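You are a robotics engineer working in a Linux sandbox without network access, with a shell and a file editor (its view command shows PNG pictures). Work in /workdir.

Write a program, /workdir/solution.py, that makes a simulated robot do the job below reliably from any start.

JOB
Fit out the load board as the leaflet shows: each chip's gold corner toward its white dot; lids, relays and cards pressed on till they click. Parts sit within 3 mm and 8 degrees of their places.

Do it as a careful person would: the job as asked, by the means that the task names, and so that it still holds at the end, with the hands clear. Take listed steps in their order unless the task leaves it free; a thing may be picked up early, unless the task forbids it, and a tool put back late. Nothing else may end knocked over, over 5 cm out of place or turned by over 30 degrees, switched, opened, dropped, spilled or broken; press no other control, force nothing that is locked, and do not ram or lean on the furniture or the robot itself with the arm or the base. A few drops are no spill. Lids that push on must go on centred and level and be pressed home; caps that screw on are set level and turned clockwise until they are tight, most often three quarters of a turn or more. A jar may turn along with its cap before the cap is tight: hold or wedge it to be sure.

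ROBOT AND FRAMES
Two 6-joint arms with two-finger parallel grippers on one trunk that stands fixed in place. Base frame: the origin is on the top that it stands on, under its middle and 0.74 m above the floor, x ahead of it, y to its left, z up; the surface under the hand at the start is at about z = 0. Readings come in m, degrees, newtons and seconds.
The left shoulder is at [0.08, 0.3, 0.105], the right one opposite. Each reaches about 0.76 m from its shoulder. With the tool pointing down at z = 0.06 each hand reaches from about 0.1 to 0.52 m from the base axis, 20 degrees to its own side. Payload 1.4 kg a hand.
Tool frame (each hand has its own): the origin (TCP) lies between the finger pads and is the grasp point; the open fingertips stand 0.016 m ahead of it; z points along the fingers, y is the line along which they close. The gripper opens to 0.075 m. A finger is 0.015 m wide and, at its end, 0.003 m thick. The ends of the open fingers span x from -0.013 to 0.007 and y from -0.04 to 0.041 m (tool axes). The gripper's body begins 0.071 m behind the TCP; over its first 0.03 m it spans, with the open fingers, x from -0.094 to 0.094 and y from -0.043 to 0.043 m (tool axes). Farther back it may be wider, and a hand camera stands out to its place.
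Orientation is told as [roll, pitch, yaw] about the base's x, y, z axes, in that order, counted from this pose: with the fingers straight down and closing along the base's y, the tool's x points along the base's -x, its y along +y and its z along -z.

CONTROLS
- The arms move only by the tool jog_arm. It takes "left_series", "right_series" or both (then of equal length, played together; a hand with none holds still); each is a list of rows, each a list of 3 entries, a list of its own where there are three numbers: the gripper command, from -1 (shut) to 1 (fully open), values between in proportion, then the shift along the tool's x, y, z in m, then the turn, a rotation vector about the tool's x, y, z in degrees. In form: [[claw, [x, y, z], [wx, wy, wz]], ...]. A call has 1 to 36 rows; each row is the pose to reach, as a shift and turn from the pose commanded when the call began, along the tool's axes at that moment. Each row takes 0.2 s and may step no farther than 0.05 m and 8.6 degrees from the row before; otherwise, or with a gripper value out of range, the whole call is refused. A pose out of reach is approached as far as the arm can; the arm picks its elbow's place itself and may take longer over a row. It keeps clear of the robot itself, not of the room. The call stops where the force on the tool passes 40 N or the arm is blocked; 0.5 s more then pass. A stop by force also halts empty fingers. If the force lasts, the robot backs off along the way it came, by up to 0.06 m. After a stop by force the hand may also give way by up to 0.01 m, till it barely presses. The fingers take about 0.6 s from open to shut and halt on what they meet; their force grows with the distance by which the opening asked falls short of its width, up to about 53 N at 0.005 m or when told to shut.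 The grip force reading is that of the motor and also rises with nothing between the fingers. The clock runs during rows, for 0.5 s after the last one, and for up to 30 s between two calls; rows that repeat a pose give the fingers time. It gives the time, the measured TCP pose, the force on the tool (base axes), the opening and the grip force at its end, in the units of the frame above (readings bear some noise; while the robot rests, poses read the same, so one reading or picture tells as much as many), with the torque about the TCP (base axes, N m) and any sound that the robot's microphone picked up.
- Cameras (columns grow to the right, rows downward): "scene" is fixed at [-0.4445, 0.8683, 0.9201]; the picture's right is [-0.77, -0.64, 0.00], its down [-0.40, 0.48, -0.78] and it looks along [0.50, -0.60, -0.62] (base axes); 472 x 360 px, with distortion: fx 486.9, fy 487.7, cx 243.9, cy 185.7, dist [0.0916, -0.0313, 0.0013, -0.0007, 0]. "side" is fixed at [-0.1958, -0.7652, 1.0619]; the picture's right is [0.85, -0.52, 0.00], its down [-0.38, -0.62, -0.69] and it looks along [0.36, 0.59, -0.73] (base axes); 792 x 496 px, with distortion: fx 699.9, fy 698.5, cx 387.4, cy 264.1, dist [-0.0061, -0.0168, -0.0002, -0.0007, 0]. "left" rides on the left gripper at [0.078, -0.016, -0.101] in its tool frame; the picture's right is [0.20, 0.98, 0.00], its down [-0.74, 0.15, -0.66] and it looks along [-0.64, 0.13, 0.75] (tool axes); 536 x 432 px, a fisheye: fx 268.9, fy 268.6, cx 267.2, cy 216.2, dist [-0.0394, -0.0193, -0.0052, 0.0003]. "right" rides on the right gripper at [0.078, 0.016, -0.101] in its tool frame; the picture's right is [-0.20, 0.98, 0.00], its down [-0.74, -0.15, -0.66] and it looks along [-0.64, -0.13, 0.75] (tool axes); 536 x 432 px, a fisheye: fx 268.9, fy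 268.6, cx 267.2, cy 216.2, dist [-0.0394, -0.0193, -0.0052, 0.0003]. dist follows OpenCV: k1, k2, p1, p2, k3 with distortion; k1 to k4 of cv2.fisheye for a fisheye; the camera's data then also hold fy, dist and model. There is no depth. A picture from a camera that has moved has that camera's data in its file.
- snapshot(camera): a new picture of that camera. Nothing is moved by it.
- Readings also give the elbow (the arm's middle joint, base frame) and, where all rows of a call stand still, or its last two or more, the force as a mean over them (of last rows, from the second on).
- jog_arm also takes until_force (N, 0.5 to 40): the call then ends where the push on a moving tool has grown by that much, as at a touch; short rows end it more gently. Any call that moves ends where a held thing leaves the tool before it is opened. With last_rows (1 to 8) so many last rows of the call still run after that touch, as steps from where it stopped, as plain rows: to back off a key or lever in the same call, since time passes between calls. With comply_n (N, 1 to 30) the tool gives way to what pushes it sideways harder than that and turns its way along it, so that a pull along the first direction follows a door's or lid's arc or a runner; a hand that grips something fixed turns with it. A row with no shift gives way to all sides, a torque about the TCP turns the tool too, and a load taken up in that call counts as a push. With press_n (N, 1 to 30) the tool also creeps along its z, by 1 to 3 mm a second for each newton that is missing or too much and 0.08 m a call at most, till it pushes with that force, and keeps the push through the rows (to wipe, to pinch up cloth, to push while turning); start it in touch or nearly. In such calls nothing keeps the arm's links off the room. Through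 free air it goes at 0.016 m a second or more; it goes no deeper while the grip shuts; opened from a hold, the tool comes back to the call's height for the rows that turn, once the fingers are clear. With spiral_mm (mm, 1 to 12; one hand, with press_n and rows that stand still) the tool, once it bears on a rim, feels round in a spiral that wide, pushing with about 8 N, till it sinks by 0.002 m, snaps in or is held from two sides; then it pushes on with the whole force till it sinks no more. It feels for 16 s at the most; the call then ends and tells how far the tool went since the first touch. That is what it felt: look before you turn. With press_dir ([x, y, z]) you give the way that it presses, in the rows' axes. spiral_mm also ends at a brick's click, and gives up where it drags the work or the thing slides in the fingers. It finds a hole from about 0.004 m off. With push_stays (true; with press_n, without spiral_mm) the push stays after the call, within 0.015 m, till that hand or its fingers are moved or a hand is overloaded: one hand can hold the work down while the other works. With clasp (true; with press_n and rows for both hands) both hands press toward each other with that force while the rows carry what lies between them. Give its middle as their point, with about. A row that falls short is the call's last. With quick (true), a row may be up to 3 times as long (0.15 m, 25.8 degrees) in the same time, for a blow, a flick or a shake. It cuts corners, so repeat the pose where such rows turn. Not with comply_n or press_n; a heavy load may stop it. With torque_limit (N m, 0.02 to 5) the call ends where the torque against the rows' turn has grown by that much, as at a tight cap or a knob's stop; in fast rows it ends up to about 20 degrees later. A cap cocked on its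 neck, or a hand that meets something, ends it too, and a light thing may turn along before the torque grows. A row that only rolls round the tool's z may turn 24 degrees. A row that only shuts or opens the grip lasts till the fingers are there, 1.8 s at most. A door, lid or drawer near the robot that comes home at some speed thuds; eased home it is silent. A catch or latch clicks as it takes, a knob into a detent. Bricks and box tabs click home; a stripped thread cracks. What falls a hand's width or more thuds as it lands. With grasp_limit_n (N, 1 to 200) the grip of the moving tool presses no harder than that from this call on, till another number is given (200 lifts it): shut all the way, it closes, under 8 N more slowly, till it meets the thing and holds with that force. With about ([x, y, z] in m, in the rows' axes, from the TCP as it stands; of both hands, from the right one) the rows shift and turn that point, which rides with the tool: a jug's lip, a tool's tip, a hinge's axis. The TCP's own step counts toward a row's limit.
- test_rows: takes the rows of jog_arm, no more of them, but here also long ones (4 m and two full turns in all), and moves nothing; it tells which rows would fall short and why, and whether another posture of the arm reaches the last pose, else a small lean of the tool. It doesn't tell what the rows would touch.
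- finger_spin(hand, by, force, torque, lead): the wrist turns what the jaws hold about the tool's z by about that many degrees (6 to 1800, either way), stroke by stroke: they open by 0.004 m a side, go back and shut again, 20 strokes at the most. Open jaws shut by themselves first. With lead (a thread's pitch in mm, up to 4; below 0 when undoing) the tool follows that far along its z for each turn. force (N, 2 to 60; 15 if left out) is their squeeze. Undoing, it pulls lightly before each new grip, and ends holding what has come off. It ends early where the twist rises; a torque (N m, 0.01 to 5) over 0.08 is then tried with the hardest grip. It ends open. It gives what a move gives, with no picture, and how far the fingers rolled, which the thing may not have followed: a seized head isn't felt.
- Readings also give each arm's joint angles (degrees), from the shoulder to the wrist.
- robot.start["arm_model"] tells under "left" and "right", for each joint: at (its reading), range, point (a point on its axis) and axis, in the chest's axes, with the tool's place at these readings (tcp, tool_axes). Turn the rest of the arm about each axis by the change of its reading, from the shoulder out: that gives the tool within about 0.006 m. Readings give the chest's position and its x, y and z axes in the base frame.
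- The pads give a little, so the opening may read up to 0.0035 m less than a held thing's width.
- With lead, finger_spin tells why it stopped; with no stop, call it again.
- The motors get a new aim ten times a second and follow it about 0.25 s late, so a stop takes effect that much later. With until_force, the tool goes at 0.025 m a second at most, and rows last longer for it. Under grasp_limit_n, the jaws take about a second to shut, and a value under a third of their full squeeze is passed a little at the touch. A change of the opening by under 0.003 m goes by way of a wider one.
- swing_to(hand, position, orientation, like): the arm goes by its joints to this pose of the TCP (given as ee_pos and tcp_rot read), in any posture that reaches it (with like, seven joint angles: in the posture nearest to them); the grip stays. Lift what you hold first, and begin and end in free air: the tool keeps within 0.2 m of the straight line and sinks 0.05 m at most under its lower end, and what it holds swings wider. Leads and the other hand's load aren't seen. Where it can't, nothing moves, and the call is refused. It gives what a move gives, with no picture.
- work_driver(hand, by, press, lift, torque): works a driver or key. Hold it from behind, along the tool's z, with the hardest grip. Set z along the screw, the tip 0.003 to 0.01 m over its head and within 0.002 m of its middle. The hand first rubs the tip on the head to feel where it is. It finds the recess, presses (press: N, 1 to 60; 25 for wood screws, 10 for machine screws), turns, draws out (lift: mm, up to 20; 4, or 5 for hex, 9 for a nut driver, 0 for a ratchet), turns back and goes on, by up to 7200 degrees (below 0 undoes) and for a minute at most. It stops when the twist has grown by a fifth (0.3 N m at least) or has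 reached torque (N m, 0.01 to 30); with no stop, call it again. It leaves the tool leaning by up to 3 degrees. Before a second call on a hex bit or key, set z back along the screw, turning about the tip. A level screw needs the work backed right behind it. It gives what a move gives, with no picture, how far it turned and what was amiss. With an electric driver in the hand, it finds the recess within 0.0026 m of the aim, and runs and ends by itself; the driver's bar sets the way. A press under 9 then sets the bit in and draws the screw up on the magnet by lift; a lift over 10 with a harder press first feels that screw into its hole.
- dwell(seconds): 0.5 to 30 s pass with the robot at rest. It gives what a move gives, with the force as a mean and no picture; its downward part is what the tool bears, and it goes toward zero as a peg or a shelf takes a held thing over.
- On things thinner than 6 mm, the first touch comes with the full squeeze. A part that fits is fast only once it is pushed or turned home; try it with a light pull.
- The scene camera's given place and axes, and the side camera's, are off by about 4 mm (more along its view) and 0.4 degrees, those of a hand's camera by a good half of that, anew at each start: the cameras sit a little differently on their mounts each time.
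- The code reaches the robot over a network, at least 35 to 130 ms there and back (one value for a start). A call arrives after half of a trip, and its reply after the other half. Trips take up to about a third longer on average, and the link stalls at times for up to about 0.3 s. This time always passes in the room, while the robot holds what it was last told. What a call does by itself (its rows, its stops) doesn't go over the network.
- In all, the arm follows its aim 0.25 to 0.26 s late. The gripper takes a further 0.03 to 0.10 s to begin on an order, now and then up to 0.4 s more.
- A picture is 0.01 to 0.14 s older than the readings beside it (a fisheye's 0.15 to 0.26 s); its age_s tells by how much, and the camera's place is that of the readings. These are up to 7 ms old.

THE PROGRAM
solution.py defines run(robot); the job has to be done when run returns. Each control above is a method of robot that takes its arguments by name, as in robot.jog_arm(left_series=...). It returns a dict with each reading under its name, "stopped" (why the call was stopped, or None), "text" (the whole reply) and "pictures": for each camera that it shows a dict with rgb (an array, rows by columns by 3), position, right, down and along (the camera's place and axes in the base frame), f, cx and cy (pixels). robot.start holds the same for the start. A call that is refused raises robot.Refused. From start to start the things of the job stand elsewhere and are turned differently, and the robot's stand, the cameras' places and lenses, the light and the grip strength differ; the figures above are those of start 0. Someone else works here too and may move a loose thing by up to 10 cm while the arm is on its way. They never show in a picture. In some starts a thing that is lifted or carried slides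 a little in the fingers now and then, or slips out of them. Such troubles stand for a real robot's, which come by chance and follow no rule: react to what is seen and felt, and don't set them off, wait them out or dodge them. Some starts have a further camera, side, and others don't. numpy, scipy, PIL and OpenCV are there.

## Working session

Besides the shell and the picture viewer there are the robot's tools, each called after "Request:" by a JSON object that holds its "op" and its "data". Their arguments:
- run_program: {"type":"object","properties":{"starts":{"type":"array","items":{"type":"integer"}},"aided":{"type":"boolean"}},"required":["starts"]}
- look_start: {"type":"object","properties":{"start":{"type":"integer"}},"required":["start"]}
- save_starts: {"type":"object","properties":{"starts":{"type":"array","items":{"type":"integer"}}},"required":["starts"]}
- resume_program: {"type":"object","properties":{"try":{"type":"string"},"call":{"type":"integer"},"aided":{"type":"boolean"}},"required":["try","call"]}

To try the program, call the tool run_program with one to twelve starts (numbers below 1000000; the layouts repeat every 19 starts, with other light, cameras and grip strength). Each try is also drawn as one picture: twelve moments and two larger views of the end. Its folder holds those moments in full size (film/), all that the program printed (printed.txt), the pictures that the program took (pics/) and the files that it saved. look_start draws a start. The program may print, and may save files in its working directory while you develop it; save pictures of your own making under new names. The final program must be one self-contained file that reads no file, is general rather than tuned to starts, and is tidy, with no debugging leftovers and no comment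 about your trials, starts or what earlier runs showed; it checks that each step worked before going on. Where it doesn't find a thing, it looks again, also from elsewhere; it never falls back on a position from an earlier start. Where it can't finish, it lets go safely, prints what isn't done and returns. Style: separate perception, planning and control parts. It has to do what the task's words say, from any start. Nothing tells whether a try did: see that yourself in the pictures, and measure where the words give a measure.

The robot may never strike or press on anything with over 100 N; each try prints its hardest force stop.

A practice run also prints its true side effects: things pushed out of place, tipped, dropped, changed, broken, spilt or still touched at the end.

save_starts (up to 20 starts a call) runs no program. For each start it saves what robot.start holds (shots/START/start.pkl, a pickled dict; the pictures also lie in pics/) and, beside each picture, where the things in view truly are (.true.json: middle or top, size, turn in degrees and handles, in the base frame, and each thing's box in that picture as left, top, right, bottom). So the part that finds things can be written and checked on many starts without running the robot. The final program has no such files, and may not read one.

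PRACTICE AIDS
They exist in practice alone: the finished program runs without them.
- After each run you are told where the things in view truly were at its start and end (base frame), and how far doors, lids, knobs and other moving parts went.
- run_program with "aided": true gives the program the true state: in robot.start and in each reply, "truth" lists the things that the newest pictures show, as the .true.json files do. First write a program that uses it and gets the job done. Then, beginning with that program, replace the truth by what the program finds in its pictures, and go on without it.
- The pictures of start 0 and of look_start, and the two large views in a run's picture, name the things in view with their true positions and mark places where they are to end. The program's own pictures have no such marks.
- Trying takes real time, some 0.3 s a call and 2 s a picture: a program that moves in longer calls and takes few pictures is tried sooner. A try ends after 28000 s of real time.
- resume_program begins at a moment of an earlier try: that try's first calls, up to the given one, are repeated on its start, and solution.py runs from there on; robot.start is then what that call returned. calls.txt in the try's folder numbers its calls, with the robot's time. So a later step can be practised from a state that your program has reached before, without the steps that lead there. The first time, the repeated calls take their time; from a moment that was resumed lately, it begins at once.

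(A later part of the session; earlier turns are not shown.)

```bash
cd /workdir; cat src/a_geometry.py src/b_robot.py src/c_kit.py
```

```text
"""Fits out the load board: finds the parts with the hand cameras and seats them in the leaflet's order.

Lengths are in millimetres and angles in degrees; a twist holds a shift and a rotation vector in radians.
A pose is a 4 x 4 matrix. The world frame is the robot's base frame, with the table top at z = 0.
"""
import copy
import itertools
from collections import namedtuple

import cv2
import numpy as np
from scipy.ndimage import gaussian_filter1d
from scipy.spatial import cKDTree
from scipy.spatial.transform import Rotation

cv2.setNumThreads(1)


# ======================================================================================================================
# Geometry
# ======================================================================================================================

TOOL_DOWN = np.diag([-1.0, 1.0, -1.0])
TWIST_UNITS = np.array([1, 1, 1] + [np.pi / 180] * 3)


def pose(rotation=None, position=(0, 0, 0)):
    result = np.eye(4)
    if rotation is not None:
        result[:3, :3] = rotation
    result[:3, 3] = position
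    return result


def shift(x=0.0, y=0.0, z=0.0):
    return pose(position=(x, y, z))


def sin(degrees):
    return np.sin(np.radians(degrees))


def cos(degrees):
    return np.cos(np.radians(degrees))


def turn_x(degrees):
    return pose([[1, 0, 0], [0, cos(degrees), -sin(degrees)], [0, sin(degrees), cos(degrees)]])


def turn_y(degrees):
    return pose([[cos(degrees), 0, sin(degrees)], [0, 1, 0], [-sin(degrees), 0, cos(degrees)]])


def turn_z(degrees):
    return pose([[cos(degrees), -sin(degrees), 0], [sin(degrees), cos(degrees), 0], [0, 0, 1]])


def invert(frame):
    return pose(frame[:3, :3].T, -frame[:3, :3].T @ frame[:3, 3])


def apply(frame, points):
    return np.asarray(points, float) @ frame[:3, :3].T + frame[:3, 3]


def from_twist(twist):
    return pose(cv2.Rodrigues(np.array(twist[3:], float))[0], twist[:3])


def to_twist(frame):
    return np.r_[frame[:3, 3], Rotation.from_matrix(frame[:3, :3]).as_rotvec()]


def adjoint(frame):
    """Carries a twist from the axes of a frame into those of its parent."""
    rotation = frame[:3, :3]
    return np.block([[rotation, np.cross(frame[:3, 3], rotation.T).T], [np.zeros((3, 3)), rotation]])


def norm(vectors):
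    return np.linalg.norm(vectors, axis=-1)


def unit(vectors):
    return vectors / (norm(vectors)[..., None] + 1e-12)


def angle_between(first, second):
    """The turn that separates two poses."""
    return np.degrees(np.arccos(np.clip((np.sum(first[:3, :3] * second[:3, :3]) - 1) / 2, -1, 1)))


def blend(first, second, share):
    """The pose a share of the way from the first to the second."""
    return first @ from_twist(share * to_twist(invert(first) @ second))


def lattice(*axes):
    """All combinations of the values along the given axes, one a row."""
    return np.stack(np.meshgrid(*axes, indexing="ij"), -1).reshape(-1, len(axes)).astype(float)


class Shape:
    """A thing made of boxes and upright cylinders, with sample points along its visible edges."""

    def __init__(self, spacing):
        self.spacing = spacing
        self.points, self.tangents = np.zeros((0, 3)), np.zeros((0, 3))
        self.drawn = np.zeros(0, bool)
        self.boxes, self.cylinders, self.limbs = np.zeros((0, 2, 3)), np.zeros((0, 5)), []
        self.corners, self.inlays, self.plug = [], np.zeros((0, 2, 3)), np.zeros((0, 3))

    def _add(self, points, tangents, drawn=False):
        self.points, self.tangents = np.vstack([self.points, points]), np.vstack([self.tangents, tangents])
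        self.drawn = np.r_[self.drawn, [drawn] * len(points)]

    def _sample(self, start, end):
        start, end = np.array(start, float), np.array(end, float)
        length = norm(end - start)
        count = max(1, round((length - 2.4) / self.spacing) + 1)
        along = np.linspace(1.2, length - 1.2, count) if count > 1 else np.array([length / 2])
        direction = (end - start) / length
        return start + along[:, None] * direction, np.tile(direction, (count, 1))

    def line(self, start, end, drawn=False):
        """An edge between two faces or colours, or with drawn a thin light line."""
        self._add(*self._sample(start, end), drawn)

    def loop(self, corners, drawn=False):
        for start, end in zip(corners, corners[1:] + corners[:1]):
            self.line(start, end, drawn)

    def rectangle(self, x, y, z, size_x, size_y, drawn=False):
        self.loop([(x + i * size_x / 2, y + j * size_y / 2, z) for i, j in ((-1, -1), (1, -1), (1, 1), (-1, 1))], drawn)

    def circle(self, x, y, z, radius):
        angles = np.linspace(0, 360, max(12, int(2 * np.pi * radius / self.spacing)), endpoint=False)
        self._add(np.c_[x + radius * cos(angles), y + radius * sin(angles), z + 0 * angles],
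                  np.c_[-sin(angles), cos(angles), 0 * angles])

    def solid(self, x, y, size_x, size_y, bottom, top):
        """A box that takes up room but adds no edges."""
        low, high = (x - size_x / 2, y - size_y / 2, bottom), (x + size_x / 2, y + size_y / 2, top)
        self.boxes = np.concatenate([self.boxes, [[low, high]]])
        self.corners.append(lattice(*zip(low, high)))

    def box(self, x, y, size_x, size_y, bottom, top):
        self.solid(x, y, size_x, size_y, bottom, top)
        for z in (bottom, top):
            self.rectangle(x, y, z, size_x, size_y)
        for corner in lattice((x - size_x / 2, x + size_x / 2), (y - size_y / 2, y + size_y / 2)):
            self.line((*corner, bottom), (*corner, top))

    def rod(self, x, y, radius, bottom, top):
        """A cylinder that takes up room but adds no edges."""
        self.cylinders = np.vstack([self.cylinders, (x, y, radius, bottom, top)])
        angles, heights = lattice(np.arange(0, 360, 22.5), (bottom, top)).T
        self.corners.append(np.c_[x + radius * cos(angles), y + radius * sin(angles), heights])

    def cylinder(self, x, y, radius, bottom, top):
        self.rod(x, y, radius, bottom, top)
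        self.limbs.append((x, y, radius, bottom, top))
        for z in (bottom, top):
            self.circle(x, y, z, radius)

    def inlay(self, beside, on):
        """Pairs of points beside and on a patch that is not of the thing's own colour."""
        self.inlays = np.concatenate([self.inlays, np.stack([beside, on], 1)])

    def edges(self, eye):
        """Points, tangents and kinds of the edges, with the cylinders' sides as they show from the eye."""
        points, tangents = [self.points], [self.tangents]
        for x, y, radius, bottom, top in self.limbs:
            towards = eye[:2] - (x, y)
            spread = np.arccos(min(1.0, radius / max(norm(towards), 1e-6)))
            for angle in np.arctan2(towards[1], towards[0]) + np.array([-spread, spread]):
                foot = (x + radius * np.cos(angle), y + radius * np.sin(angle))
                side = self._sample((*foot, bottom), (*foot, top))
                points.append(side[0])
                tangents.append(side[1])
        points = np.vstack(points)
        return points, np.vstack(tangents), np.r_[self.drawn, np.zeros(len(points) - len(self.drawn), bool)]

    def blocks(self, eye, points, reach=1.0, margin=-0.15):
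        """Which rays from the eye meet the shape, grown by the margin, within reach times the way to their point."""
        rays = points - eye
        rays = np.where(abs(rays) < 1e-9, 1e-9, rays)[:, None]
        low, high = (self.boxes[:, 0] - margin - eye) / rays, (self.boxes[:, 1] + margin - eye) / rays
        enter, leave = np.minimum(low, high).max(2), np.maximum(low, high).min(2)
        if len(self.cylinders):
            x, y, radius, bottom, top = self.cylinders.T
            square = rays[..., 0] ** 2 + rays[..., 1] ** 2
            middle = (rays[..., 0] * (x - eye[0]) + rays[..., 1] * (y - eye[1])) / square
            half = middle ** 2 - ((x - eye[0]) ** 2 + (y - eye[1]) ** 2 - (radius + margin) ** 2) / square
            half = np.sign(half) * np.sqrt(abs(half))
            low, high = (bottom - margin - eye[2]) / rays[..., 2], (top + margin - eye[2]) / rays[..., 2]
            enter = np.c_[enter, np.maximum(middle - half, np.minimum(low, high))]
            leave = np.c_[leave, np.minimum(middle + half, np.maximum(low, high))]
        return ((enter < leave) & (enter < reach) & (leave > 0)).any(1)

    def vertices(self):
        return np.vstack(self.corners)

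    def outline(self):
        """Points spread over the shape's edges."""
        return np.vstack([self.vertices(), self.points[::5]])

    def middle(self):
        return (self.vertices().min(0) + self.vertices().max(0)) / 2

    def radius(self):
        return norm(self.vertices() - self.middle()).max()
from a_geometry import *


# ======================================================================================================================
# The robot's build
# ======================================================================================================================

SIDES = {"left": 1, "right": -1}
SHOULDER_OUT, UPPER_ARM, FOREARM, FOREARM_BEND, WRIST_LINK = 20.0, 264.0, 252.2, 13.76, 74.0
WRIST_TO_TCP = np.array([44.0, 0.0, 166.4])
JOINT_LOW = np.array([-135.0, -80.0, 22.0, -87.0, -86.0, -116.0])
JOINT_HIGH = np.array([135.0, 112.0, 172.0, 87.0, 86.0, 116.0])
FULL_OPENING = 75.0
PAD_MIDDLE = np.array([-2.5, 0, 10.0])

# A finger's corners in the tool frame, with y counted outward from its pad.
TIP_INNER, TIP_OUTER, TIP_BACK = (5.4, 0.0, 15.6), (5.3, 2.7, 15.9), (-9.8, -0.16, 11.7)
KNUCKLE, FINGER_SHOULDER, FINGER_BACK = (5.47, 7.52, -11.98), (5.57, 22.91, -49.03), (-41.82, 1.52, -25.24)
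FINGER_FRONT = (6.07, 3.01, -53.6)
FINGER_PIECES = (
    np.array([TIP_INNER, TIP_OUTER, (-8.5, 0, 15), (-8.5, 2.7, 15), KNUCKLE, (5.7, 1, -12), (-31, 1, -12)]),
    np.array([KNUCKLE, (5.7, 1, -12), (-31, 1, -12), FINGER_SHOULDER, (5.6, 25, -64), (6, 2.5, -64), (-70, 2.5, -57)]),
)


def arm_base(hand):
    return np.array([60.0, 300.0 * SIDES[hand], 105.0])


def arm_points(hand, joints):
    """Shoulder, elbow, the forearm's end and the wrist, for joints (swing, shoulder, elbow, pitch, roll, spin)."""
    swing, shoulder, elbow, pitch = joints[:4]
    leans = np.array([90, shoulder, shoulder + elbow - FOREARM_BEND, shoulder + elbow + pitch])
    lengths = np.array([SHOULDER_OUT, UPPER_ARM, FOREARM, WRIST_LINK])
    out, up = np.cumsum(lengths * sin(leans)), np.cumsum(lengths * cos(leans))
    return arm_base(hand) + np.c_[out * cos(swing), out * sin(swing), up]


def forward_kinematics(hand, joints):
    wrist = turn_z(joints[0]) @ turn_y(sum(joints[1:4]) - 180) @ turn_x(joints[4]) @ turn_z(joints[5])
    rotation = wrist[:3, :3] @ TOOL_DOWN
    return pose(rotation, arm_points(hand, joints)[3] + rotation @ WRIST_TO_TCP)


def inverse_kinematics(hand, tool):
    """The joints that give a tool pose, or those of the stretched arm if it is too far."""
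    wrist = tool[:3, 3] - tool[:3, :3] @ WRIST_TO_TCP - arm_base(hand)
    swing = np.degrees(np.arctan2(wrist[1], wrist[0]))
    local = turn_z(-swing)[:3, :3] @ tool[:3, :3] @ TOOL_DOWN
    lean, roll, spin = np.degrees([np.arctan2(local[0, 2], local[2, 2]), np.arcsin(np.clip(-local[1, 2], -1, 1)),
                                   np.arctan2(local[1, 0], local[1, 1])])
    out, up = norm(wrist[:2]) - SHOULDER_OUT + WRIST_LINK * sin(lean), wrist[2] + WRIST_LINK * cos(lean)
    bend = np.degrees(np.arccos(np.clip(
        (out ** 2 + up ** 2 - UPPER_ARM ** 2 - FOREARM ** 2) / (2 * UPPER_ARM * FOREARM), -1, 1)))
    shoulder = np.degrees(np.arctan2(out, up) - np.arctan2(FOREARM * sin(bend), UPPER_ARM + FOREARM * cos(bend)))
    elbow = bend + FOREARM_BEND
    return np.array([swing, shoulder, elbow, lean + 180 - shoulder - elbow, roll, spin])


def joint_margin(joints):
    return min((joints - JOINT_LOW).min(), (JOINT_HIGH - joints).min())


def joint_twists(hand, joints):
    """What a degree of each joint does to the tool, as columns of twists in the world's axes."""
    swung = turn_z(joints[0])
    leant = swung @ turn_y(sum(joints[1:4]) - 180)
    axes = np.array([swung[:3, 2], *[swung[:3, 1]] * 3, leant[:3, 0], (leant @ turn_x(joints[4]))[:3, 2]])
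    pivots = np.vstack([arm_base(hand), arm_points(hand, joints)[[0, 1, 2, 3, 3]]])
    return np.radians(np.c_[np.cross(pivots, axes), axes].T)


def finger_points(corners, side, opening):
    return (np.asarray(corners, float) + (0, opening / 2, 0)) * (1, side, 1)
from b_robot import *


# ======================================================================================================================
# The kit and the leaflet's steps
# ======================================================================================================================
# The board's frame lies in the middle of its top, x away from the robot. A part's frame lies in the middle of its
# underside and is parallel to the board's when the part is seated.

BOARD_SIZE, BASE_SIZE = np.array([123.5, 249.5]), np.array([133.3, 261.0])
BOARD_TOP, TRAY_TOP = 14.3, 14.0
SITE_X, SITES_Y, PIN_Y, PIN_TOP = -26.0, (44.0, -44.0), 22.0, 30.0
SOCKET_X, SOCKETS_Y, SOCKET_TOP = 40.0, (57.0, 19.0, -19.0, -57.0), 8.3
SLOTS_Y, SLOT_TOP, SLOT_SIDE = (108.0, -108.0), 11.5, 5.95
HANDLE_MIDDLE, CARD_LEAN = 41.7, 82.3
PLUG_LENGTH, RELAY_HEIGHT = 8.4, 29.8
TRAY_SLOTS = ((74, 42), (74, -42))
TRAY_HOLES = ((26, 60), (26, -60))
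TRAY_POCKETS = ((-72, 60), (-72, 20), (-72, -20), (-72, -60))
TRAY_PEDESTALS, PEDESTAL_TOP = ((-18, 24), (-18, -24)), 22.0


def board_shape():
    shape = Shape(3.0)
    shape.solid(0, 0, *BOARD_SIZE, -3.6, 0)
    shape.rectangle(0, 0, 0, *BOARD_SIZE)
    shape.solid(0, 0, *BASE_SIZE, -BOARD_TOP, -3.6)
    shape.rectangle(0, 0, -3.6, *BASE_SIZE)
    for y in SITES_Y:
        shape.rectangle(SITE_X, y, 0, 22.1, 22.1)
        shape.rectangle(SITE_X, y, 0, 44.6, 58.8, drawn=True)
        shape.circle(SITE_X - 28, y + 25.1, 0, 3.1)
        for side in (-1, 1):
            shape.rod(SITE_X, y + side * PIN_Y, 2.5, 0, PIN_TOP)
    for y in SOCKETS_Y:
        shape.box(SOCKET_X, y, 17.95, 22.8, 0, SOCKET_TOP)
        shape.rectangle(SOCKET_X, y, SOCKET_TOP, 8.6, 14.85)
    for y in SLOTS_Y:
        shape.box(0, y, 67.7, 2 * SLOT_SIDE, 0, SLOT_TOP)
        shape.rectangle(0, y, SLOT_TOP, 56.7, 3.0)
    return shape


def tray_shape():
    shape = Shape(3.5)
    shape.box(0, 0, 183.6, 163.6, 0, TRAY_TOP)
    for x, y in TRAY_SLOTS:
        shape.rectangle(x, y, TRAY_TOP, 2.6, 58)
    for x, y in TRAY_HOLES:
        shape.circle(x, y, TRAY_TOP, 9.7)
    for x, y in TRAY_POCKETS:
        shape.rectangle(x, y, TRAY_TOP, 9.5, 15.5)
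    for x, y in TRAY_PEDESTALS:
        shape.solid(x, y, 16, 16, TRAY_TOP, PEDESTAL_TOP - 0.5)
    return shape


def with_pin_holes(shape, top):
    for side in (-1, 1):
        shape.circle(0, side * PIN_Y, top, 2.8)
    return shape


def block_shape():
    shape = Shape(1.8)
    shape.box(0, 0, 41.75, 55.9, 0.15, 9.8)
    shape.box(0, 0, 19.75, 19.75, 9.8, 16.55)
    return with_pin_holes(shape, 9.8)


def nest_shape():
    shape, (wide, long, top, floor, pocket, mouth, channel) = Shape(1.8), (20.93, 27.93, 12.8, 3.66, 13.95, 15.74, 10.92)
    shape.solid(0, 0, 2 * wide, 2 * long, 0.3, floor)
    shape.rectangle(0, 0, 0.3, 2 * wide, 2 * long)
    shape.rectangle(0, 0, floor, 21.5, 21.5)
    for side in (-1, 1):
        shape.solid(0, side * (long + pocket + 1) / 2, 2 * wide, long - pocket - 1, 0.3, top)
        rim, foot = ([(wide, channel), (inner, channel), (inner, inner), (-inner, inner), (-inner, channel), (-wide, channel)]
                     for inner in (mouth, pocket))
        shape.loop([(x, side * y, top) for x, y in [(wide, long), *rim, (-wide, long)]])
        for start, end in zip(foot, foot[1:]):
            shape.line((start[0], side * start[1], floor), (end[0], side * end[1], floor))
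        shape.line((side * wide, -channel, floor), (side * wide, channel, floor))
        for end in (-1, 1):
            shape.solid(end * (pocket + wide) / 2, side * (channel + long) / 2, wide - pocket, long - channel, 0.3, top)
            shape.line((end * wide, side * long, 0.3), (end * wide, side * long, top))
            shape.line((end * wide, side * channel, floor), (end * wide, side * channel, top))
    return with_pin_holes(shape, top)


def chip_shape():
    shape = Shape(1.5)
    for size, bottom, top, edge in ((26.9, 0, 1.5, 0), (25.55, 1.5, 5, 5)):
        shape.solid(0, 0, size, size, bottom, top)
        shape.rectangle(0, 0, edge, size, size)
    shape.rectangle(4.0, -1.4, 5, 8.5, 19.4)
    shape.line((-1.05, 12.7, 5), (-12.7, 1.05, 5))
    return shape


def lid_shape():
    shape = Shape(1.8)
    shape.box(0, 0, 41.8, 56.0, 0.3, 8.7)
    shape.circle(0, 0, 8.7, 9.33)
    return with_pin_holes(shape, 8.7)


def sink_shape():
    shape = Shape(1.5)
    shape.cylinder(0, 0, 16.05, 11.9, 28)
    shape.rod(0, 0, 8.5, 0, 11.9)
    return shape


def relay_shape():
    shape = Shape(1.5)
    shape.box(0, 0, 15.6, 20.6, PLUG_LENGTH, RELAY_HEIGHT)
    shape.box(0, 0, 7.6, 13.6, 0, PLUG_LENGTH)
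    shape.plug = np.vstack([lattice((-3.8, 3.8), (-4.5, -1.5, 1.5, 4.5), (2, 4, 6)), lattice((-1.6, 1.6), (-6.8, 6.8), (2, 4, 6)),
                            lattice((-1.8, 0, 1.8), (-4.5, -1.5, 1.5, 4.5), [0])])
    return shape


def card_shape():
    shape = Shape(1.8)
    shape.box(0, 0, 55.9, 10.5, 36.35, 47)
    shape.box(0, 0, 56, 1.6, 0, 36.35)
    for x, y in lattice((-12.1, 12.1), (-1.5, 1.5)):
        shape.box(x, y, 12.8, 1.35, 16.8, 28)
        rim = np.vstack([lattice((-1, 1), [0], (-0.7, 0, 0.7)), lattice(np.linspace(-0.7, 0.7, 5), [0], (-1, 1))])
        shape.inlay(rim * (8.0, 0, 7.4) + (x, 0.55 * y, 22.4), rim * (5.0, 0, 4.0) + (x, 1.47 * y, 22.4))
    return shape


def finger_shape():
    """The outlines of the open fingers, in the tool frame."""
    shape = Shape(3.0)
    for side in (-1, 1):
        for ends in ((TIP_INNER, TIP_OUTER), (TIP_OUTER, KNUCKLE), (KNUCKLE, FINGER_SHOULDER), (TIP_BACK, FINGER_BACK),
                     (TIP_INNER, FINGER_FRONT)):
            shape.line(*finger_points(ends, side, FULL_OPENING))
    return shape


BOARD, TRAY, FINGERS = board_shape(), tray_shape(), finger_shape()

# A way to hold a part: the jaws close along its y turned by heading, on two faces of that width and length that reach
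# from bottom to top. Of two ways, the one with the lower cost is preferred.
Hold = namedtuple("Hold", "heading width length bottom top cost")

# symmetry: how many turns about z leave the part the same. lies: the ways it may lie on the table, likeliest first.
# homes: its places on the tray. entry: the height over the board at which it meets its seat's rim or pins.
# bore: the radius of a hole through its middle.
Kind = namedtuple("Kind", "name colour shape symmetry lies homes holds entry clicks bore", defaults=(0.0,))
Step = namedtuple("Step", "name kind seat base")

UPRIGHT, OVERTURNED, ON_SIDE, ON_END = np.eye(4), turn_x(180), turn_y(90), turn_x(90)
ROUND = 12


def plate(name, colour, shape, top, clicks):
    return Kind(name, colour, shape, 2, (UPRIGHT, OVERTURNED, ON_SIDE, ON_END), (),
                (Hold(0, 56, 42, 0, top, 0.0), Hold(90, 42, 56, 0, top, 0.2)), PIN_TOP, clicks)


def relay(colour):
    return Kind(colour + " relay", colour, relay_shape(), 2, (UPRIGHT, ON_SIDE, ON_END, OVERTURNED),
                tuple(shift(x, y, 6) for x, y in TRAY_POCKETS),
                (Hold(0, 21, 16, 13, 30, 0.0), Hold(90, 16, 21, 13, 30, 0.0)), SOCKET_TOP, True)


def card(colour):
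    return Kind(colour + " card", colour + " or brass", card_shape(), 2, (turn_x(CARD_LEAN), OVERTURNED, ON_SIDE),
                tuple(shift(x, y, 4.5) @ turn_z(90) for x, y in TRAY_SLOTS),
                (Hold(90, 56, 10.5, 36.4, 47, 0.0), Hold(0, 10.5, 56, 36.4, 47, 4.0)), SLOT_TOP, True)


BLOCK = plate("contact block", "tan", block_shape(), 10, False)
NEST = plate("chip nest", "blue", nest_shape(), 13, False)._replace(holds=(Hold(0, 56, 42, 0, 13, 0.0),))
LID = plate("socket lid", "black", lid_shape(), 9, True)._replace(bore=9.3)
CHIP = Kind("chip", "black or gold", chip_shape(), 1, (UPRIGHT, OVERTURNED),
            tuple(shift(x, y, PEDESTAL_TOP) @ turn_z(heading) for x, y in TRAY_PEDESTALS for heading in (0, 90, 180, 270)),
            (Hold(0, 27, 27, -2.5, 5, 0.0), Hold(90, 27, 27, -2.5, 5, 0.0)), 23.0, False)
SINK = Kind("heat sink", "white", sink_shape(), ROUND, (UPRIGHT, OVERTURNED, ON_SIDE),
            tuple(shift(x, y, 4) for x, y in TRAY_HOLES),
            tuple(Hold(heading, 32, 8, 12, 28, 0.0) for heading in range(0, 180, 30)), 32.0, False)
RELAYS = ORANGE_RELAY, WHITE_RELAY = relay("orange"), relay("white")
CARDS = (card("red"), card("yellow"))


def leaflet_steps():
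    """The steps in the leaflet's order; a step's base is the step that it builds on."""
    steps, below = [], (None, None)
    for kind, height in ((BLOCK, 0.0), (NEST, 10.0), (CHIP, 16.8), (LID, 23.0), (SINK, 22.0)):
        names = [f"{kind.name} on site {number}" for number in (1, 2)]
        steps += [Step(name, kind, shift(SITE_X, y, height), base) for name, y, base in zip(names, SITES_Y, below)]
        below = names
    for number, (kind, y) in enumerate(zip((ORANGE_RELAY, WHITE_RELAY, ORANGE_RELAY, ORANGE_RELAY), SOCKETS_Y), 1):
        steps.append(Step(f"{kind.name} in K{number}", kind, shift(SOCKET_X, y, 0.3), None))
    for number, (kind, y) in enumerate(zip(CARDS, SLOTS_Y), 1):
        steps.append(Step(f"{kind.name} in J{number}", kind, shift(0, y, 1.5), None))
    return steps


STEPS = leaflet_steps()
KINDS = list({step.kind.name: step.kind for step in STEPS}.values())


def is_small(kind):
    return kind.shape.radius() < 28


def twins(kind):
    """The turns that leave a part the same."""
    return [turn_z(360 * index / kind.symmetry) for index in range(kind.symmetry)]


def resting(kind, turn, x, y, floor=0.0):
    """The pose of a part that lies turned in this way with its middle over a spot."""
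    place = turn @ pose(position=-kind.shape.middle())
    return shift(x, y, floor + 0.15 - apply(place, kind.shape.vertices())[:, 2].min()) @ place
```

```bash
cd /workdir; cat src/d_view.py src/f_search.py
```

```text
from c_kit import *


# ======================================================================================================================
# Perception: pictures and the poses of known shapes in them
# ======================================================================================================================

GRIPPER_ROW = 305
IMAGE_CIRCLE = 256

Fit = namedtuple("Fit", "pose information support count")
Prior = namedtuple("Prior", "pose frame spread")
Edges = namedtuple("Edges", "points pixels normals offsets strengths apart")


def lookup(image, pixels, interpolation=cv2.INTER_LINEAR):
    """The image's values at an array of pixels of any shape."""
    count = pixels.size // 2
    flat = np.zeros((count // 1024 + 1) * 1024 * 2, np.float32)
    flat[:2 * count] = pixels.ravel()
    values = cv2.remap(image, flat.reshape(-1, 1024, 2), None, interpolation)
    return values.reshape(-1, *image.shape[2:])[:count].reshape(*pixels.shape[:-1], *image.shape[2:])


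class View:
    """A hand camera's picture, with the arm's state at the time."""

    def __init__(self, picture, hand, joints, swing_side, opening):
        self.rgb = np.ascontiguousarray(picture["rgb"])
        self.focal, self.centre = np.array([picture["f"], picture["fy"]]), np.array([picture["cx"], picture["cy"]])
        self.distortion = picture["dist"]
        self.hand, self.joints, self.swing_side, self.opening = hand, joints, swing_side, opening
        self.tool = self.camera = self.to_camera = self.zones = self.table_colour = None

    def locate(self, tool, mount):
        """Sets where the picture was taken from, and marks what the gripper covers."""
        self.tool, self.camera = tool, tool @ mount
        self.to_camera = invert(self.camera)
        self.zones = np.ones(self.rgb.shape[:2], np.uint8)
        cv2.circle(self.zones, tuple(self.centre.round().astype(int)), IMAGE_CIRCLE, 0, -1)
        self.zones[:3] = self.zones[GRIPPER_ROW:] = 1
        for side, mark in ((-1, 2), (1, 4)):
            finger = np.zeros_like(self.zones)
            for piece in FINGER_PIECES:
                pixels = self.project(apply(tool, finger_points(piece, side, self.opening)))
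                cv2.fillConvexPoly(finger, cv2.convexHull(pixels.round().astype(np.int32)), mark)
            self.zones |= cv2.dilate(finger, np.ones((7, 7), np.uint8))

    @property
    def eye(self):
        return self.camera[:3, 3]

    def project(self, points):
        local = apply(self.to_camera, points)
        aside = np.hypot(local[..., 0], local[..., 1]) + 1e-9
        angle = np.minimum(np.arctan2(aside, local[..., 2]), 1.3)
        square, (k1, k2, k3, k4) = angle * angle, self.distortion
        scale = angle * (1 + square * (k1 + square * (k2 + square * (k3 + square * k4)))) / aside
        return local[..., :2] * scale[..., None] * self.focal + self.centre

    def pixel_size(self, points):
        return norm(points - self.eye) / self.focal[0]

    def zone_at(self, pixels):
        columns = np.clip(pixels[..., 0].round().astype(int), 0, self.zones.shape[1] - 1)
        return self.zones[np.clip(pixels[..., 1].round().astype(int), 0, self.zones.shape[0] - 1), columns]

    def shows(self, points, held=False):
        """Which points the gripper leaves in sight; of a held thing, the fingers hide little."""
        zone = self.zone_at(self.project(points))
        if not held:
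            return zone == 0
        local, eye = apply(invert(self.tool), points), apply(invert(self.tool), self.eye)
        hidden = zone & 1 > 0
        for side, mark in ((-1, 2), (1, 4)):
            behind = (side * local[:, 1] > self.opening / 2 - 1.5) | (side * eye[1] > self.opening / 2 - 1)
            hidden |= (zone & mark > 0) & (local[:, 0] < 9) & behind
        return ~hidden


def in_sight(view, shape, place, points, others=(), held=False):
    """Which points, given in the shape's frame, neither the gripper nor the shape itself nor other things hide."""
    world = apply(place, points)
    shown = view.shows(world, held)
    shown[shown] = ~shape.blocks(apply(invert(place), view.eye), points[shown])
    for other, other_place in others:
        back = invert(other_place)
        shown[shown] = ~other.blocks(apply(back, view.eye), apply(back, world[shown]), 0.985, 0.6)
    return shown


def visible_edges(view, shape, place, others=(), held=False):
    """The shape's edge points in sight: points and tangents in its own frame, and which are drawn lines."""
    eye = apply(invert(place), view.eye)
    points, tangents, drawn = shape.edges(eye)
    keep = in_sight(view, shape, place, points, others, held) & (norm(np.cross(tangents, unit(points - eye))) > 0.3)
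    return points[keep], tangents[keep], drawn[keep]


def image_normals(view, place, points, tangents):
    pixels = view.project(apply(place, points))
    along = unit(view.project(apply(place, points + 0.1 * tangents)) - pixels)
    return pixels, np.c_[-along[:, 1], along[:, 0]]


def stand_apart(points, tangents, pixels, normals, least=2.8):
    """Which edge points have no other edge running close beside them in the picture."""
    pairs = cKDTree(pixels).query_pairs(least + 1.5, output_type="ndarray")
    first, second = np.vstack([pairs, pairs[:, ::-1]]).T
    close = ((abs(np.sum((pixels[second] - pixels[first]) * normals[first], 1)) < least)
             & (abs(np.sum(normals[first] * normals[second], 1)) > 0.6)
             & (norm(np.cross(points[second] - points[first], tangents[first])) > 1))
    return ~np.isin(np.arange(len(points)), first[close])


def find_edges(view, place, samples, reach):
    """Searches across each edge point for the three clearest steps in the picture."""
    points, tangents, drawn = samples
    pixels, normals = image_normals(view, place, points, tangents)
    steps = np.arange(-reach - 3, reach + 3.01, 0.5)
    across = pixels[:, None] + normals[:, None] * steps[:, None]
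    along = normals[:, None, ::-1] * (1, -1)
    profiles = lookup(view.rgb, np.stack([across - along, across, across + along]), cv2.INTER_CUBIC).mean(0)
    response = norm(gaussian_filter1d(profiles, 1.6, axis=1, order=1)) * 2 / np.sqrt(3)
    if drawn.any():
        grey = profiles[drawn].mean(2)
        response[drawn] = np.maximum(0, gaussian_filter1d(grey, 2, axis=1) - gaussian_filter1d(grey, 4, axis=1))
    before, here, after = response[:, 5:-7], response[:, 6:-6], response[:, 7:-5]
    offsets = steps[6:-6] + 0.25 * (before - after) / np.minimum(before - 2 * here + after, -1e-9)
    strengths = np.where((here > before) & (here >= after) & (here > 1.2), here, 0)
    best = np.argsort(-strengths, 1)[:, :3]
    strengths, offsets = np.take_along_axis(strengths, best, 1), np.take_along_axis(offsets, best, 1)
    offsets[strengths <= 0.2 * strengths[:, :1]] = 99
    return Edges(points, pixels, normals, offsets, strengths, stand_apart(points, tangents, pixels, normals))


def edge_jacobian(view, place, points, normals):
    """How far each edge point moves across its edge for a twist of the shape."""
    moved = view.project(apply(place, points + np.vstack([np.zeros(3), 0.01 * np.eye(3)])[:, None]))
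    gradient = np.sum((moved[1:] - moved[0]) * normals, 2).T / 0.01
    return np.c_[gradient, np.cross(points, gradient)]


def prior_terms(prior, place):
    """The prior's weighted residual and its derivative by a twist of the shape."""
    weights = 1 / (np.asarray(prior.spread) * TWIST_UNITS)
    into = invert(prior.frame) @ place
    return weights * to_twist(into @ invert(prior.pose) @ prior.frame), weights[:, None] * adjoint(into)


def refine(views, shape, place, prior, others=(), held=False, reaches=(4, 2.5, 2)):
    """Fits a shape's edges to those in the pictures, starting near its pose."""
    fit = Fit(place, np.zeros((6, 6)), 0.0, 0)
    for reach in reaches:
        samples = [(view, visible_edges(view, shape, place, others, held)) for view in views]
        found = [(view, find_edges(view, place, seen, reach)) for view, seen in samples if len(seen[0]) > 3]
        if not found:
            break
        jacobian = np.vstack([edge_jacobian(view, place, edges.points, edges.normals) for view, edges in found])
        edges = Edges(*map(np.concatenate, zip(*[edges for _, edges in found])))
        prior_residual, prior_jacobian = prior_terms(prior, place)
        twist, rows = np.zeros(6), np.arange(len(jacobian))
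        for scale in reach * np.array([0.7, 0.55, 0.45, 0.35, 0.3, 0.25]):
            nearest = abs(edges.offsets - (jacobian @ twist)[:, None]).argmin(1)
            offsets, strengths = edges.offsets[rows, nearest], edges.strengths[rows, nearest]
            residual = offsets - jacobian @ twist
            weights = 2 * strengths ** 2 / (strengths ** 2 + 9) / (1 + (residual / scale) ** 2) ** 2
            weights *= np.where(edges.apart, 1, 0.15) * (offsets < 50)
            information = jacobian.T @ (jacobian * weights[:, None])
            twist = np.linalg.solve(information + prior_jacobian.T @ prior_jacobian,
                                    jacobian.T @ (weights * np.minimum(offsets, 50)) - prior_jacobian.T @ prior_residual)
        place = place @ from_twist(twist)
        support = np.average(np.exp(-(residual / 0.9) ** 2), weights=np.where(edges.apart, 1, 0.3))
        fit = Fit(place, information, support, len(rows))
    return fit
from e_calibration import *


# ======================================================================================================================
# Perception: colours, and the search for a shape of a given colour
# ======================================================================================================================

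TABLE_RGB = np.array([100.0, 126.0, 155.0])

# Ranges of log(B / R), log(G * G / (R * B)) and brightness, in a picture balanced so that the table shows as above.
COLOURS = {
    "table": ((0.31, 0.66), (-0.14, 0.20), (0.42, 1.6)),
    "green": ((-0.10, 0.95), (0.22, 3.0), (0.2, 1.6)),
    "tan": ((-0.64, -0.06), (-0.18, 0.38), (0.5, 2.0)),
    "blue": ((0.70, 3.0), (-0.55, 0.12), (0.3, 2.0)),
    "black": ((-0.25, 0.38), (-0.35, 0.22), (-1.0, 0.55)),
    "white": ((-0.18, 0.27), (-0.22, 0.14), (0.5, 3.0)),
    "grey": ((0.02, 0.31), (-0.22, 0.10), (0.42, 1.3)),
    "orange": ((-3.0, -0.62), (-0.48, 0.42), (0.3, 3.0)),
    "yellow": ((-3.0, -0.45), (0.42, 3.0), (0.4, 3.0)),
    "gold": ((-3.0, -0.35), (-0.55, 3.0), (0.5, 3.0)),
    "brass": ((-3.0, -0.35), (-0.55, 3.0), (0.2, 3.0)),
    "red": ((-3.0, -0.25), (-3.0, -0.45), (0.2, 3.0)),
}
COLOUR_SOFTNESS = (0.10, 0.12, 0.12)
PLUG_COLOUR = "black or brass"


def table_colour(view):
    """The colour that the table has in this picture, or None if too little of it shows."""
    spots = lattice(np.arange(-450, 451, 15), np.arange(-450, 451, 15), [0]) + (*view.eye[:2], 0)
    colours = lookup(view.rgb, view.project(spots[view.shows(spots)])) + 4.0
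    blueness = np.log(colours[:, 2] / colours[:, 0])
    bluish = (blueness > 0.22) & (blueness < 0.8) & (colours[:, 2] > 1.05 * colours[:, 1]) & (colours[:, 2] > 70)
    return np.median(colours[bluish], 0) if bluish.sum() > 60 else None


def likeness(view, colour, rgb):
    """How well pixels of the view go with a named colour, from 0 to 1."""
    balanced = (rgb + np.float32(4)) * (TABLE_RGB / view.table_colour).astype(np.float32)
    red, green, blue = np.moveaxis(np.log(balanced), -1, 0)
    measures = (blue - red, 2 * green - red - blue, balanced.max(-1) / np.float32(TABLE_RGB.max()))
    return np.max([np.prod([np.clip(np.minimum(measure - low, high - measure) / softness + 0.5, 0, 1)
                            for measure, (low, high), softness in zip(measures, COLOURS[name], COLOUR_SOFTNESS)], 0)
                   for name in colour.split(" or ")], 0)


def evidence(view, colours, middle, radius, blur):
    """The likenesses to colours and the gradient tensor in a window round a point, and the window's corner."""
    half = int(1.15 * radius / view.pixel_size(middle)) + 10
    corner = np.clip(view.project(middle).astype(int) - half, 0, np.array(view.rgb.shape[1::-1]) - 8)
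    window = view.rgb[corner[1]:corner[1] + 2 * half, corner[0]:corner[0] + 2 * half]
    smooth = cv2.GaussianBlur(window.astype(np.float32), (0, 0), 0.6 * blur)
    across, down = cv2.Sobel(smooth, -1, 1, 0) / 8, cv2.Sobel(smooth, -1, 0, 1) / 8
    tensor = np.dstack([(across * across).mean(2), (across * down).mean(2), (down * down).mean(2)])
    return [cv2.GaussianBlur(likeness(view, colour, smooth), (0, 0), 0.5 * blur) for colour in colours], tensor, corner


def outline_pairs(view, shape, place, points, tangents, gap):
    """For the edge points on a shape's outline, points a gap inside and outside of it."""
    eye = apply(invert(place), view.eye)
    aside = unit(np.cross(tangents, points - eye)) * gap
    ahead, behind = (shape.blocks(eye, points + side * aside, np.inf, 0.0) for side in (1, -1))
    inward = aside * np.where(ahead, 1, -1)[:, None]
    return np.stack([points + inward, points - inward], 1)[ahead != behind]


def match_scores(view, shape, colour, places, offsets, others=(), held=False, blur=1.3):
    """How well the shape fits the picture at each place, moved by each offset, and how much of it is in sight."""
    middle = apply(places[0], shape.middle())
    moves = (view.project(middle + offsets) - view.project(middle))[:, None]
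    colours = [colour] + [PLUG_COLOUR] * bool(len(shape.plug))
    likes, tensor, corner = evidence(view, colours, middle, shape.radius() + norm(offsets).max() + 6, blur)
    texture = np.clip(cv2.GaussianBlur(np.sqrt(tensor[..., 0] + tensor[..., 2]), (0, 0), 1.5) / 3, 0, 1)
    scores, counts = np.zeros((len(places), len(offsets))), np.zeros(len(places))
    for index, place in enumerate(places):
        points, tangents, _ = visible_edges(view, shape, place, others, held)
        points, tangents = points[::1 + len(points) // 130], tangents[::1 + len(points) // 130]
        body = points[:, 2] > (PLUG_LENGTH - 0.1 if len(shape.plug) else -1)
        pairs = outline_pairs(view, shape, place, points[body], tangents[body], 1.4 * blur * view.pixel_size(middle))
        if len(points) < 12 or len(pairs) < 6:
            continue
        if len(shape.inlays):
            shown = in_sight(view, shape, place, shape.inlays.reshape(-1, 3), others, held).reshape(-1, 2).all(1)
            pairs = np.concatenate([pairs, shape.inlays[shown]])
        inside, outside = (lookup(likes[0], view.project(apply(place, pairs[:, side])) - corner + moves) for side in (0, 1))
        pixels, normals = image_normals(view, place, points, tangents)
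        xx, xy, yy = np.moveaxis(lookup(tensor, pixels - corner + moves), -1, 0)
        across = np.maximum(0, xx * normals[:, 0] ** 2 + 2 * xy * normals.prod(1) + yy * normals[:, 1] ** 2)
        across, along = np.sqrt(across), np.sqrt(np.maximum(0, xx + yy - across))
        sharpness = (np.maximum(0, across - along) / (across + 2)).mean(1)
        scores[index], counts[index] = inside.mean(1) - 0.7 * outside.mean(1) + sharpness, len(points)
        if len(shape.plug):
            plug = view.project(apply(place, shape.plug[in_sight(view, shape, place, shape.plug, others, held)]))
            votes = lookup(likes[1], plug - corner + moves) * lookup(texture, plug - corner + moves) - 0.3
            scores[index] += 0.6 * votes.sum(1) / max(len(plug), 10)
    return scores, counts


def search(views, shape, colour, places, offsets, others=(), held=False, blur=1.3, keep=1):
    """The best few of the places, each moved by its best offset, as pairs of score and pose."""
    scores, counts = zip(*[match_scores(view, shape, colour, places, offsets, others, held, blur) for view in views])
    shares = np.minimum(np.array(counts), 40)[..., None]
    scores = (np.array(scores) * shares).sum(0) / np.maximum(shares.sum(0), 20)
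    return [(scores[index].max(), pose(position=offsets[scores[index].argmax()]) @ places[index])
            for index in np.argsort(-scores.max(1))[:keep]]


def flat_offsets(reach, step):
    offsets = lattice(np.arange(-reach, reach + 0.01, step), np.arange(-reach, reach + 0.01, step), [0])
    return offsets[norm(offsets) <= 1.1 * reach]


def turned_about(place, point, turn):
    """The pose turned, in the world's axes, about a point."""
    return pose(position=point) @ turn @ pose(position=-np.asarray(point)) @ place
```

```bash
cd /workdir; cat src/h_terrain.py src/i_motion.py
```

```text
from g_finder import *


# ======================================================================================================================
# Perception: what is in the way
# ======================================================================================================================

HULL_LEVELS = np.array([2.0, 8, 15, 24, 34, 46, 60, 75])
UNKNOWN_HEIGHT = 85.0
LEAFLET_SLOPE = 1.9
BASE_PLATE, POST_FOOT_HEIGHT = (50, 114), 46.0


def silhouette(view, things, grow):
    """A mask of the pixels that the given things cover."""
    mask = np.zeros(view.zones.shape, np.uint8)
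    for shape, place in things:
        for corners in shape.corners:
            around = np.vstack([corners, (corners[:, None] + corners[None, ::3]).reshape(-1, 3) / 2])
            pixels = view.project(apply(place, around))
            if (norm(pixels - view.centre) < IMAGE_CIRCLE).any():
                cv2.fillConvexPoly(mask, cv2.convexHull(pixels.round().astype(np.int32)), 1)
    return cv2.dilate(mask, np.ones((2 * grow + 1,) * 2, np.uint8))


def leaflet_heights(paper):
    """Each leaflet leans back from its foot, the straight front edge of a large patch of paper."""
    heights = np.zeros(paper.shape)
    rows, columns = np.indices(paper.shape)
    count, labels = cv2.connectedComponents(cv2.morphologyEx(paper.astype(np.uint8), cv2.MORPH_OPEN, np.ones((9, 9))))
    for patch in (labels == label for label in range(1, count)):
        across = np.flatnonzero(patch.any(0))
        front = patch.argmax(0)[across]
        if len(across) > 30:
            slope = np.clip(np.median(front[25:] - front[:-25]) / 25, -0.4, 0.4)
            offset = np.median(front - slope * across)
            foot = across[abs(front - offset - slope * across) < 3]
            depth = rows - offset - slope * columns
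            along = columns + slope * depth
            within = (along > foot.min(initial=999) - 1.5) & (along < foot.max(initial=0) + 1.5)
            heights = np.maximum(heights, within * LEAFLET_SLOPE * MAP_STEP * (depth + 1))
    return heights


class Surroundings:
    """Carves out the room over the table: a point seen against the bare table is free."""

    def __init__(self):
        self.free = np.zeros((len(HULL_LEVELS), *MAP_CELLS.shape[:2]), np.float32)
        self.taken, self.seen = np.zeros_like(self.free), np.zeros(MAP_CELLS.shape[:2], bool)

    def add(self, view, known):
        table = likeness(view, "table", cv2.GaussianBlur(view.rgb, (0, 0), 0.8)) > 0.5
        verdict = np.select([view.zones > 0, table, silhouette(view, known, 3) == 0], [0, 1, 2], 3).astype(np.uint8)
        distances = norm(MAP_CELLS - view.eye)
        near = distances < 620
        weights = (400 / distances[near]) ** 2
        for level, height in reversed(list(enumerate(HULL_LEVELS))):
            seen = lookup(verdict, view.project(MAP_CELLS[near] + (0, 0, height)), cv2.INTER_NEAREST)
            self.free[level][near] += weights * (seen == 1)
            self.taken[level][near] += weights * (seen == 2)
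        self.seen[near] |= seen > 0

    def bare(self):
        """The cells that are known to be bare table."""
        return self.free[0] > self.taken[0]

    def open_area(self):
        """The cells with a fair share of bare table round them."""
        return cv2.blur(self.bare().astype(np.float32), (21, 21)) > 0.2

    def heights(self, board):
        blocked = (self.taken > 4.0 * self.free) | ~self.seen
        heights = np.where(blocked.all(0), UNKNOWN_HEIGHT, np.r_[0, HULL_LEVELS[1:]][blocked.argmin(0)])
        heights *= cv2.morphologyEx(blocked[0].astype(np.uint8), cv2.MORPH_OPEN, np.ones((2, 2), np.uint8))
        rows, columns = np.nonzero(cv2.erode(self.bare().astype(np.uint8), np.ones((5, 5), np.uint8)))
        on_table = np.zeros(heights.shape, bool)
        on_table[max(0, rows.min() - 1):, max(0, columns.min() - 1):columns.max() + 2] = True
        for hand in SIDES:
            heights[(abs(MAP_CELLS - arm_base(hand))[..., :2] < BASE_PLATE).all(-1)] = 0
        by_post = norm(MAP_CELLS) < 75
        heights[by_post] = np.minimum(heights[by_post], POST_FOOT_HEIGHT)
        behind = MAP_CELLS[..., 0] - board[0, 3]
        paper = (self.taken[0] > self.free[0]) & on_table & (behind > 150) & (behind < 370)
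        return np.maximum(heights * on_table, leaflet_heights(paper))


def assumed_heights():
    """A cautious guess at the surroundings, before they have been seen."""
    return np.maximum(70.0, LEAFLET_SLOPE * (MAP_CELLS[..., 0] - 430))


class Terrain:
    """The height of everything on the table, in cells of a millimetre."""

    def __init__(self, heights, things):
        size = np.array(heights.shape[::-1]) * MAP_STEP
        self.origin = MAP_CELLS[0, 0, :2] - (MAP_STEP - 1) / 2
        self.maps = {0: cv2.resize((4 * heights).astype(np.int16), tuple(size), interpolation=cv2.INTER_NEAREST)}
        solids = [apply(place, corners) for shape, place in things for corners in shape.corners]
        drawn = np.zeros_like(self.maps[0])
        for corners in sorted(solids, key=lambda corners: corners[:, 2].max()):
            outline = cv2.convexHull((8 * (corners[:, :2] - self.origin)[:, ::-1]).round().astype(np.int32))
            cv2.fillConvexPoly(drawn, outline, int(4 * corners[:, 2].max()), shift=3)
        np.maximum(self.maps[0], drawn, out=self.maps[0])

    def height(self, points, margin=0):
        """The greatest height within a margin of each point."""
        if margin not in self.maps:
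            self.maps[margin] = cv2.dilate(self.maps[0], np.ones((2 * margin + 1,) * 2, np.uint8))
        cells = np.clip((points[..., :2] - self.origin + 0.5).astype(int), 0, np.array(self.maps[0].shape) - 1)
        return self.maps[margin][cells[..., 0], cells[..., 1]] / 4

    def clearance(self, points, margin):
        return (points[..., 2] - self.height(points, margin)).min(-1)


def free_spots(surroundings, terrain, board, count):
    """Spots of bare table with room round them, spread out from the board."""
    bare = cv2.erode(surroundings.bare().astype(np.uint8), np.ones((19, 19), np.uint8))
    spots = MAP_CELLS[::3, ::3][bare[::3, ::3] > 0]
    spots = spots[(terrain.height(spots, 42) < 3) & (terrain.height(spots, 80) < 50) & (spots[:, 0] > 90)]
    spots = spots[np.min([norm((spots - arm_base(hand))[:, :2]) for hand in SIDES], 0) > 170]
    chosen = []
    for spot in spots[np.argsort(norm(spots - board[:3, 3]))]:
        if len(chosen) < count and all(norm(spot - other) > 70 for other in chosen):
            chosen.append(spot)
    return chosen
from h_terrain import *


# ======================================================================================================================
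# Planning: collision checks and ways through free air
# ======================================================================================================================

FINGER_LEVELS = np.array([16, 13, 10, 6, 2, -4, -12, -20, -30, -40, -50, -60, -70.0])
FINGER_BACKS = np.interp(-FINGER_LEVELS, (-16, -11.7, 25, 55, 70), (-8.5, -10.5, -42, -92, -94))
FINGER_THICKNESSES = np.interp(-FINGER_LEVELS, (-16, 12, 49, 70), (3, 7.6, 23, 26))
FINGER_SKIN = np.array([(x, y, z) for z, back, thickness in zip(FINGER_LEVELS, FINGER_BACKS, FINGER_THICKNESSES)
                        for x in np.linspace(back, 6.5, 6 if z > 0 else 9) for y in (0.8, thickness)])
BODY_SKIN = np.vstack([lattice(np.linspace(-94, 8, 7), np.linspace(-43, 43, 6), (-71, -100)),
                       lattice((-76, -44, -12), (-32, 0, 32), (-125, -150))])
CAMERA_AXES = np.array([(-0.2, 0.98, 0), (-0.74, -0.15, -0.66), (-0.64, -0.13, 0.75)])
CAMERA_SKIN = np.vstack([(78, 16, -101) + lattice((-18, 0, 18), (-18, 0, 18), (0, -30)) @ CAMERA_AXES,
                         lattice((25, 50), (-5, 25), (-120,))])
CAMERA_BALLS, CAMERA_RADIUS = np.array([(84, 20.6, -131.6), (80, 17, -108)]), 17.0
BALL = unit(np.vstack([np.eye(3), -np.eye(3), lattice((-1, 1), (-1, 1), (-1, 1))]))

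TRAVEL_HEIGHT = 38.0

# The room that the robot keeps free round its own parts.
ARM_FOOT, LINK_RADIUS = np.array([38.0, 108, 58]), 48.5
POST_AXIS, POST_RADIUS, POST_FOOT_RADIUS = np.array([(36.0, 0, 10), (-113, 0, 400)]), 26.0, 40.0


def finger_skin(opening):
    return np.vstack([finger_points(FINGER_SKIN, side, opening) for side in (-1, 1)])


def arm_skin(hand, joints):
    """Points on the wrist's motors and the forearm."""
    _, elbow, forearm_end, wrist = arm_points(hand, joints)
    outward = (turn_z(joints[0]) @ turn_y(sum(joints[1:4]) - 180))[:3, 0]
    middles = np.array([wrist, wrist + 55 * outward, forearm_end, (forearm_end + elbow) / 2])
    return (middles[:, None] + 42 * BALL).reshape(-1, 3)


def distance_to_segment(points, start, end):
    share = np.clip((points - start) @ (end - start) / np.sum((end - start) ** 2), 0, 1)
    return norm(points - start - share[:, None] * (end - start))


def robot_clearance(hand, joints, points):
    """How far points that ride with the tool, the camera and the forearm keep from the rest of the robot."""
    tool, chain = forward_kinematics(hand, joints), arm_points(hand, joints)
    balls = apply(tool, np.vstack([points, CAMERA_BALLS * (1, -SIDES[hand], 1)]))
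    radii = np.r_[np.zeros(len(points)), CAMERA_RADIUS, CAMERA_RADIUS]
    base, other = arm_base(hand), arm_base(hand) * (1, -1, 1)
    gaps = [distance_to_segment(balls, *chain[:2]) - radii - LINK_RADIUS]
    gaps += [(abs(balls - middle * (1, 1, 0)) - ARM_FOOT).max(1) - radii for middle in (base, other)]
    balls, radii = np.vstack([balls, chain[1:], chain[1:3].mean(0)]), np.r_[radii, [36] * 4]
    gaps += [distance_to_segment(balls, *POST_AXIS) - radii - POST_RADIUS,
             distance_to_segment(balls, other * (1, 1, 0), other * (1, 1, 4)) - radii - LINK_RADIUS - 12,
             np.hypot(np.maximum(0, norm(balls[:, :2]) - POST_FOOT_RADIUS),
                      np.maximum(0, balls[:, 2] - POST_FOOT_HEIGHT)) - radii - 15]
    return min(gap.min() for gap in gaps)


class Space:
    """Tells where one hand may go."""

    def __init__(self, hand, calibration, terrain, mishaps):
        self.hand, self.calibration, self.terrain, self.mishaps = hand, calibration, terrain, mishaps

    def bad_luck(self, tool):
        """An extra cost for poses near those at which something went wrong."""
        return sum(2.0 for other in self.mishaps if norm(tool[:3, 3] - other[:3, 3]) < 20 and angle_between(tool, other) < 10)

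    def joints(self, tool):
        return self.calibration.joints(self.hand, tool)

    def tool(self, joints):
        return self.calibration.tool(self.hand, joints)

    def bulk_clearance(self, joints, tool, opening):
        """The room left round everything but the fingers' ends."""
        fingers = finger_skin(opening)
        bulk = np.vstack([BODY_SKIN, CAMERA_SKIN * (1, -SIDES[self.hand], 1), fingers[fingers[:, 2] < -25]])
        return min(self.terrain.clearance(apply(tool, bulk), 5) - 3,
                   self.terrain.clearance(arm_skin(self.hand, joints), 12) - 3,
                   robot_clearance(self.hand, joints, np.vstack([BODY_SKIN, fingers])) - 5)

    def admits(self, joints, opening):
        """Whether a posture can be taken at all, with no room to spare."""
        return joint_margin(joints) > -0.5 and self.bulk_clearance(joints, self.tool(joints), opening) > -5

    def travel_clearance(self, joints, opening, load):
        tool = self.tool(joints)
        ends = apply(tool, np.vstack([finger_skin(opening), load]))
        return min(self.bulk_clearance(joints, tool, opening) - 5, self.terrain.clearance(ends, 12) - 12,
                   ends[:, 2].min() - TRAVEL_HEIGHT)

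    def raised(self, joints, height, radius=np.inf):
        """A posture like this one with the TCP that high, and the wrist no farther out than the radius."""
        tool = forward_kinematics(self.hand, joints)
        outward = turn_z(joints[0])[:3, 0]
        excess = max(0, (arm_points(self.hand, joints)[3] - arm_base(self.hand)) @ outward - radius)
        for pull in np.arange(excess, excess + 200, 10):
            higher = inverse_kinematics(self.hand, shift(z=max(0, height - tool[2, 3])) @ pose(position=-pull * outward) @ tool)
            if higher[2] > JOINT_LOW[2] + 6:
                break
        return np.clip(higher, JOINT_LOW, JOINT_HIGH)

    def route(self, start, goal, opening, load=np.zeros((0, 3))):
        """The postures along the lowest clear way between two postures, or along the clearest if none is clear."""
        slack = [min(0, self.travel_clearance(joints, opening, load)) for joints in (start, goal)]
        ends = [forward_kinematics(self.hand, joints)[:3, 3] for joints in (start, goal)]
        best, best_clearance = None, -np.inf
        for height, radius in [(0, np.inf), *lattice((85, 105, 130, 160, 200), (np.inf, 330, 250))]:
            corners = [start, self.raised(start, height, radius), self.raised(goal, height, radius), goal]
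            way = postures_between(self.hand, corners)
            clearance = np.inf
            for joints in way:
                spot = forward_kinematics(self.hand, joints)[:3, 3]
                allowance = min([0] + [room - 1 for room, end in zip(slack, ends) if norm((spot - end)[:2]) < 14])
                clearance = min(clearance, self.travel_clearance(joints, opening, load) - allowance)
                if clearance <= best_clearance:
                    break
            if clearance > best_clearance:
                best, best_clearance = way, clearance
            if clearance >= 0:
                break
        return best, best_clearance


def postures_between(hand, corners, step=22.0, turn=6.5):
    """Straight runs of the joints from corner to corner, cut into small steps."""
    way = []
    for start, end in zip(corners, corners[1:]):
        tools = [forward_kinematics(hand, start + share * (end - start)) for share in np.linspace(0, 1, 7)]
        length = max(max(norm(a[:3, 3] - b[:3, 3]) / step, angle_between(a, b) / turn) for a, b in zip(tools, tools[1:]))
        way += [start + share * (end - start) for share in np.linspace(0, 1, int(np.ceil(6 * length - 1e-3)) + 1)[1:]]
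    return way or [corners[-1]]


def parked_joints(hand):
    return np.array([55.0 * SIDES[hand], -5, 103, 60, 0, 0])


def viewpoints(hand):
    """Postures from which a hand's camera overlooks the table."""
    for swing, (shoulder, elbow, pitch), roll, spin in itertools.product(
            range(-100, 101, 20), ((-18, 107, 80), (-15, 92, 78), (2, 92, 80), (5, 76, 76), (22, 72, 78)),
            (-20, 0, 20), (-75, -35, 0, 35, 75)):
        yield np.array([swing, shoulder, elbow, pitch, roll, spin], float)
```

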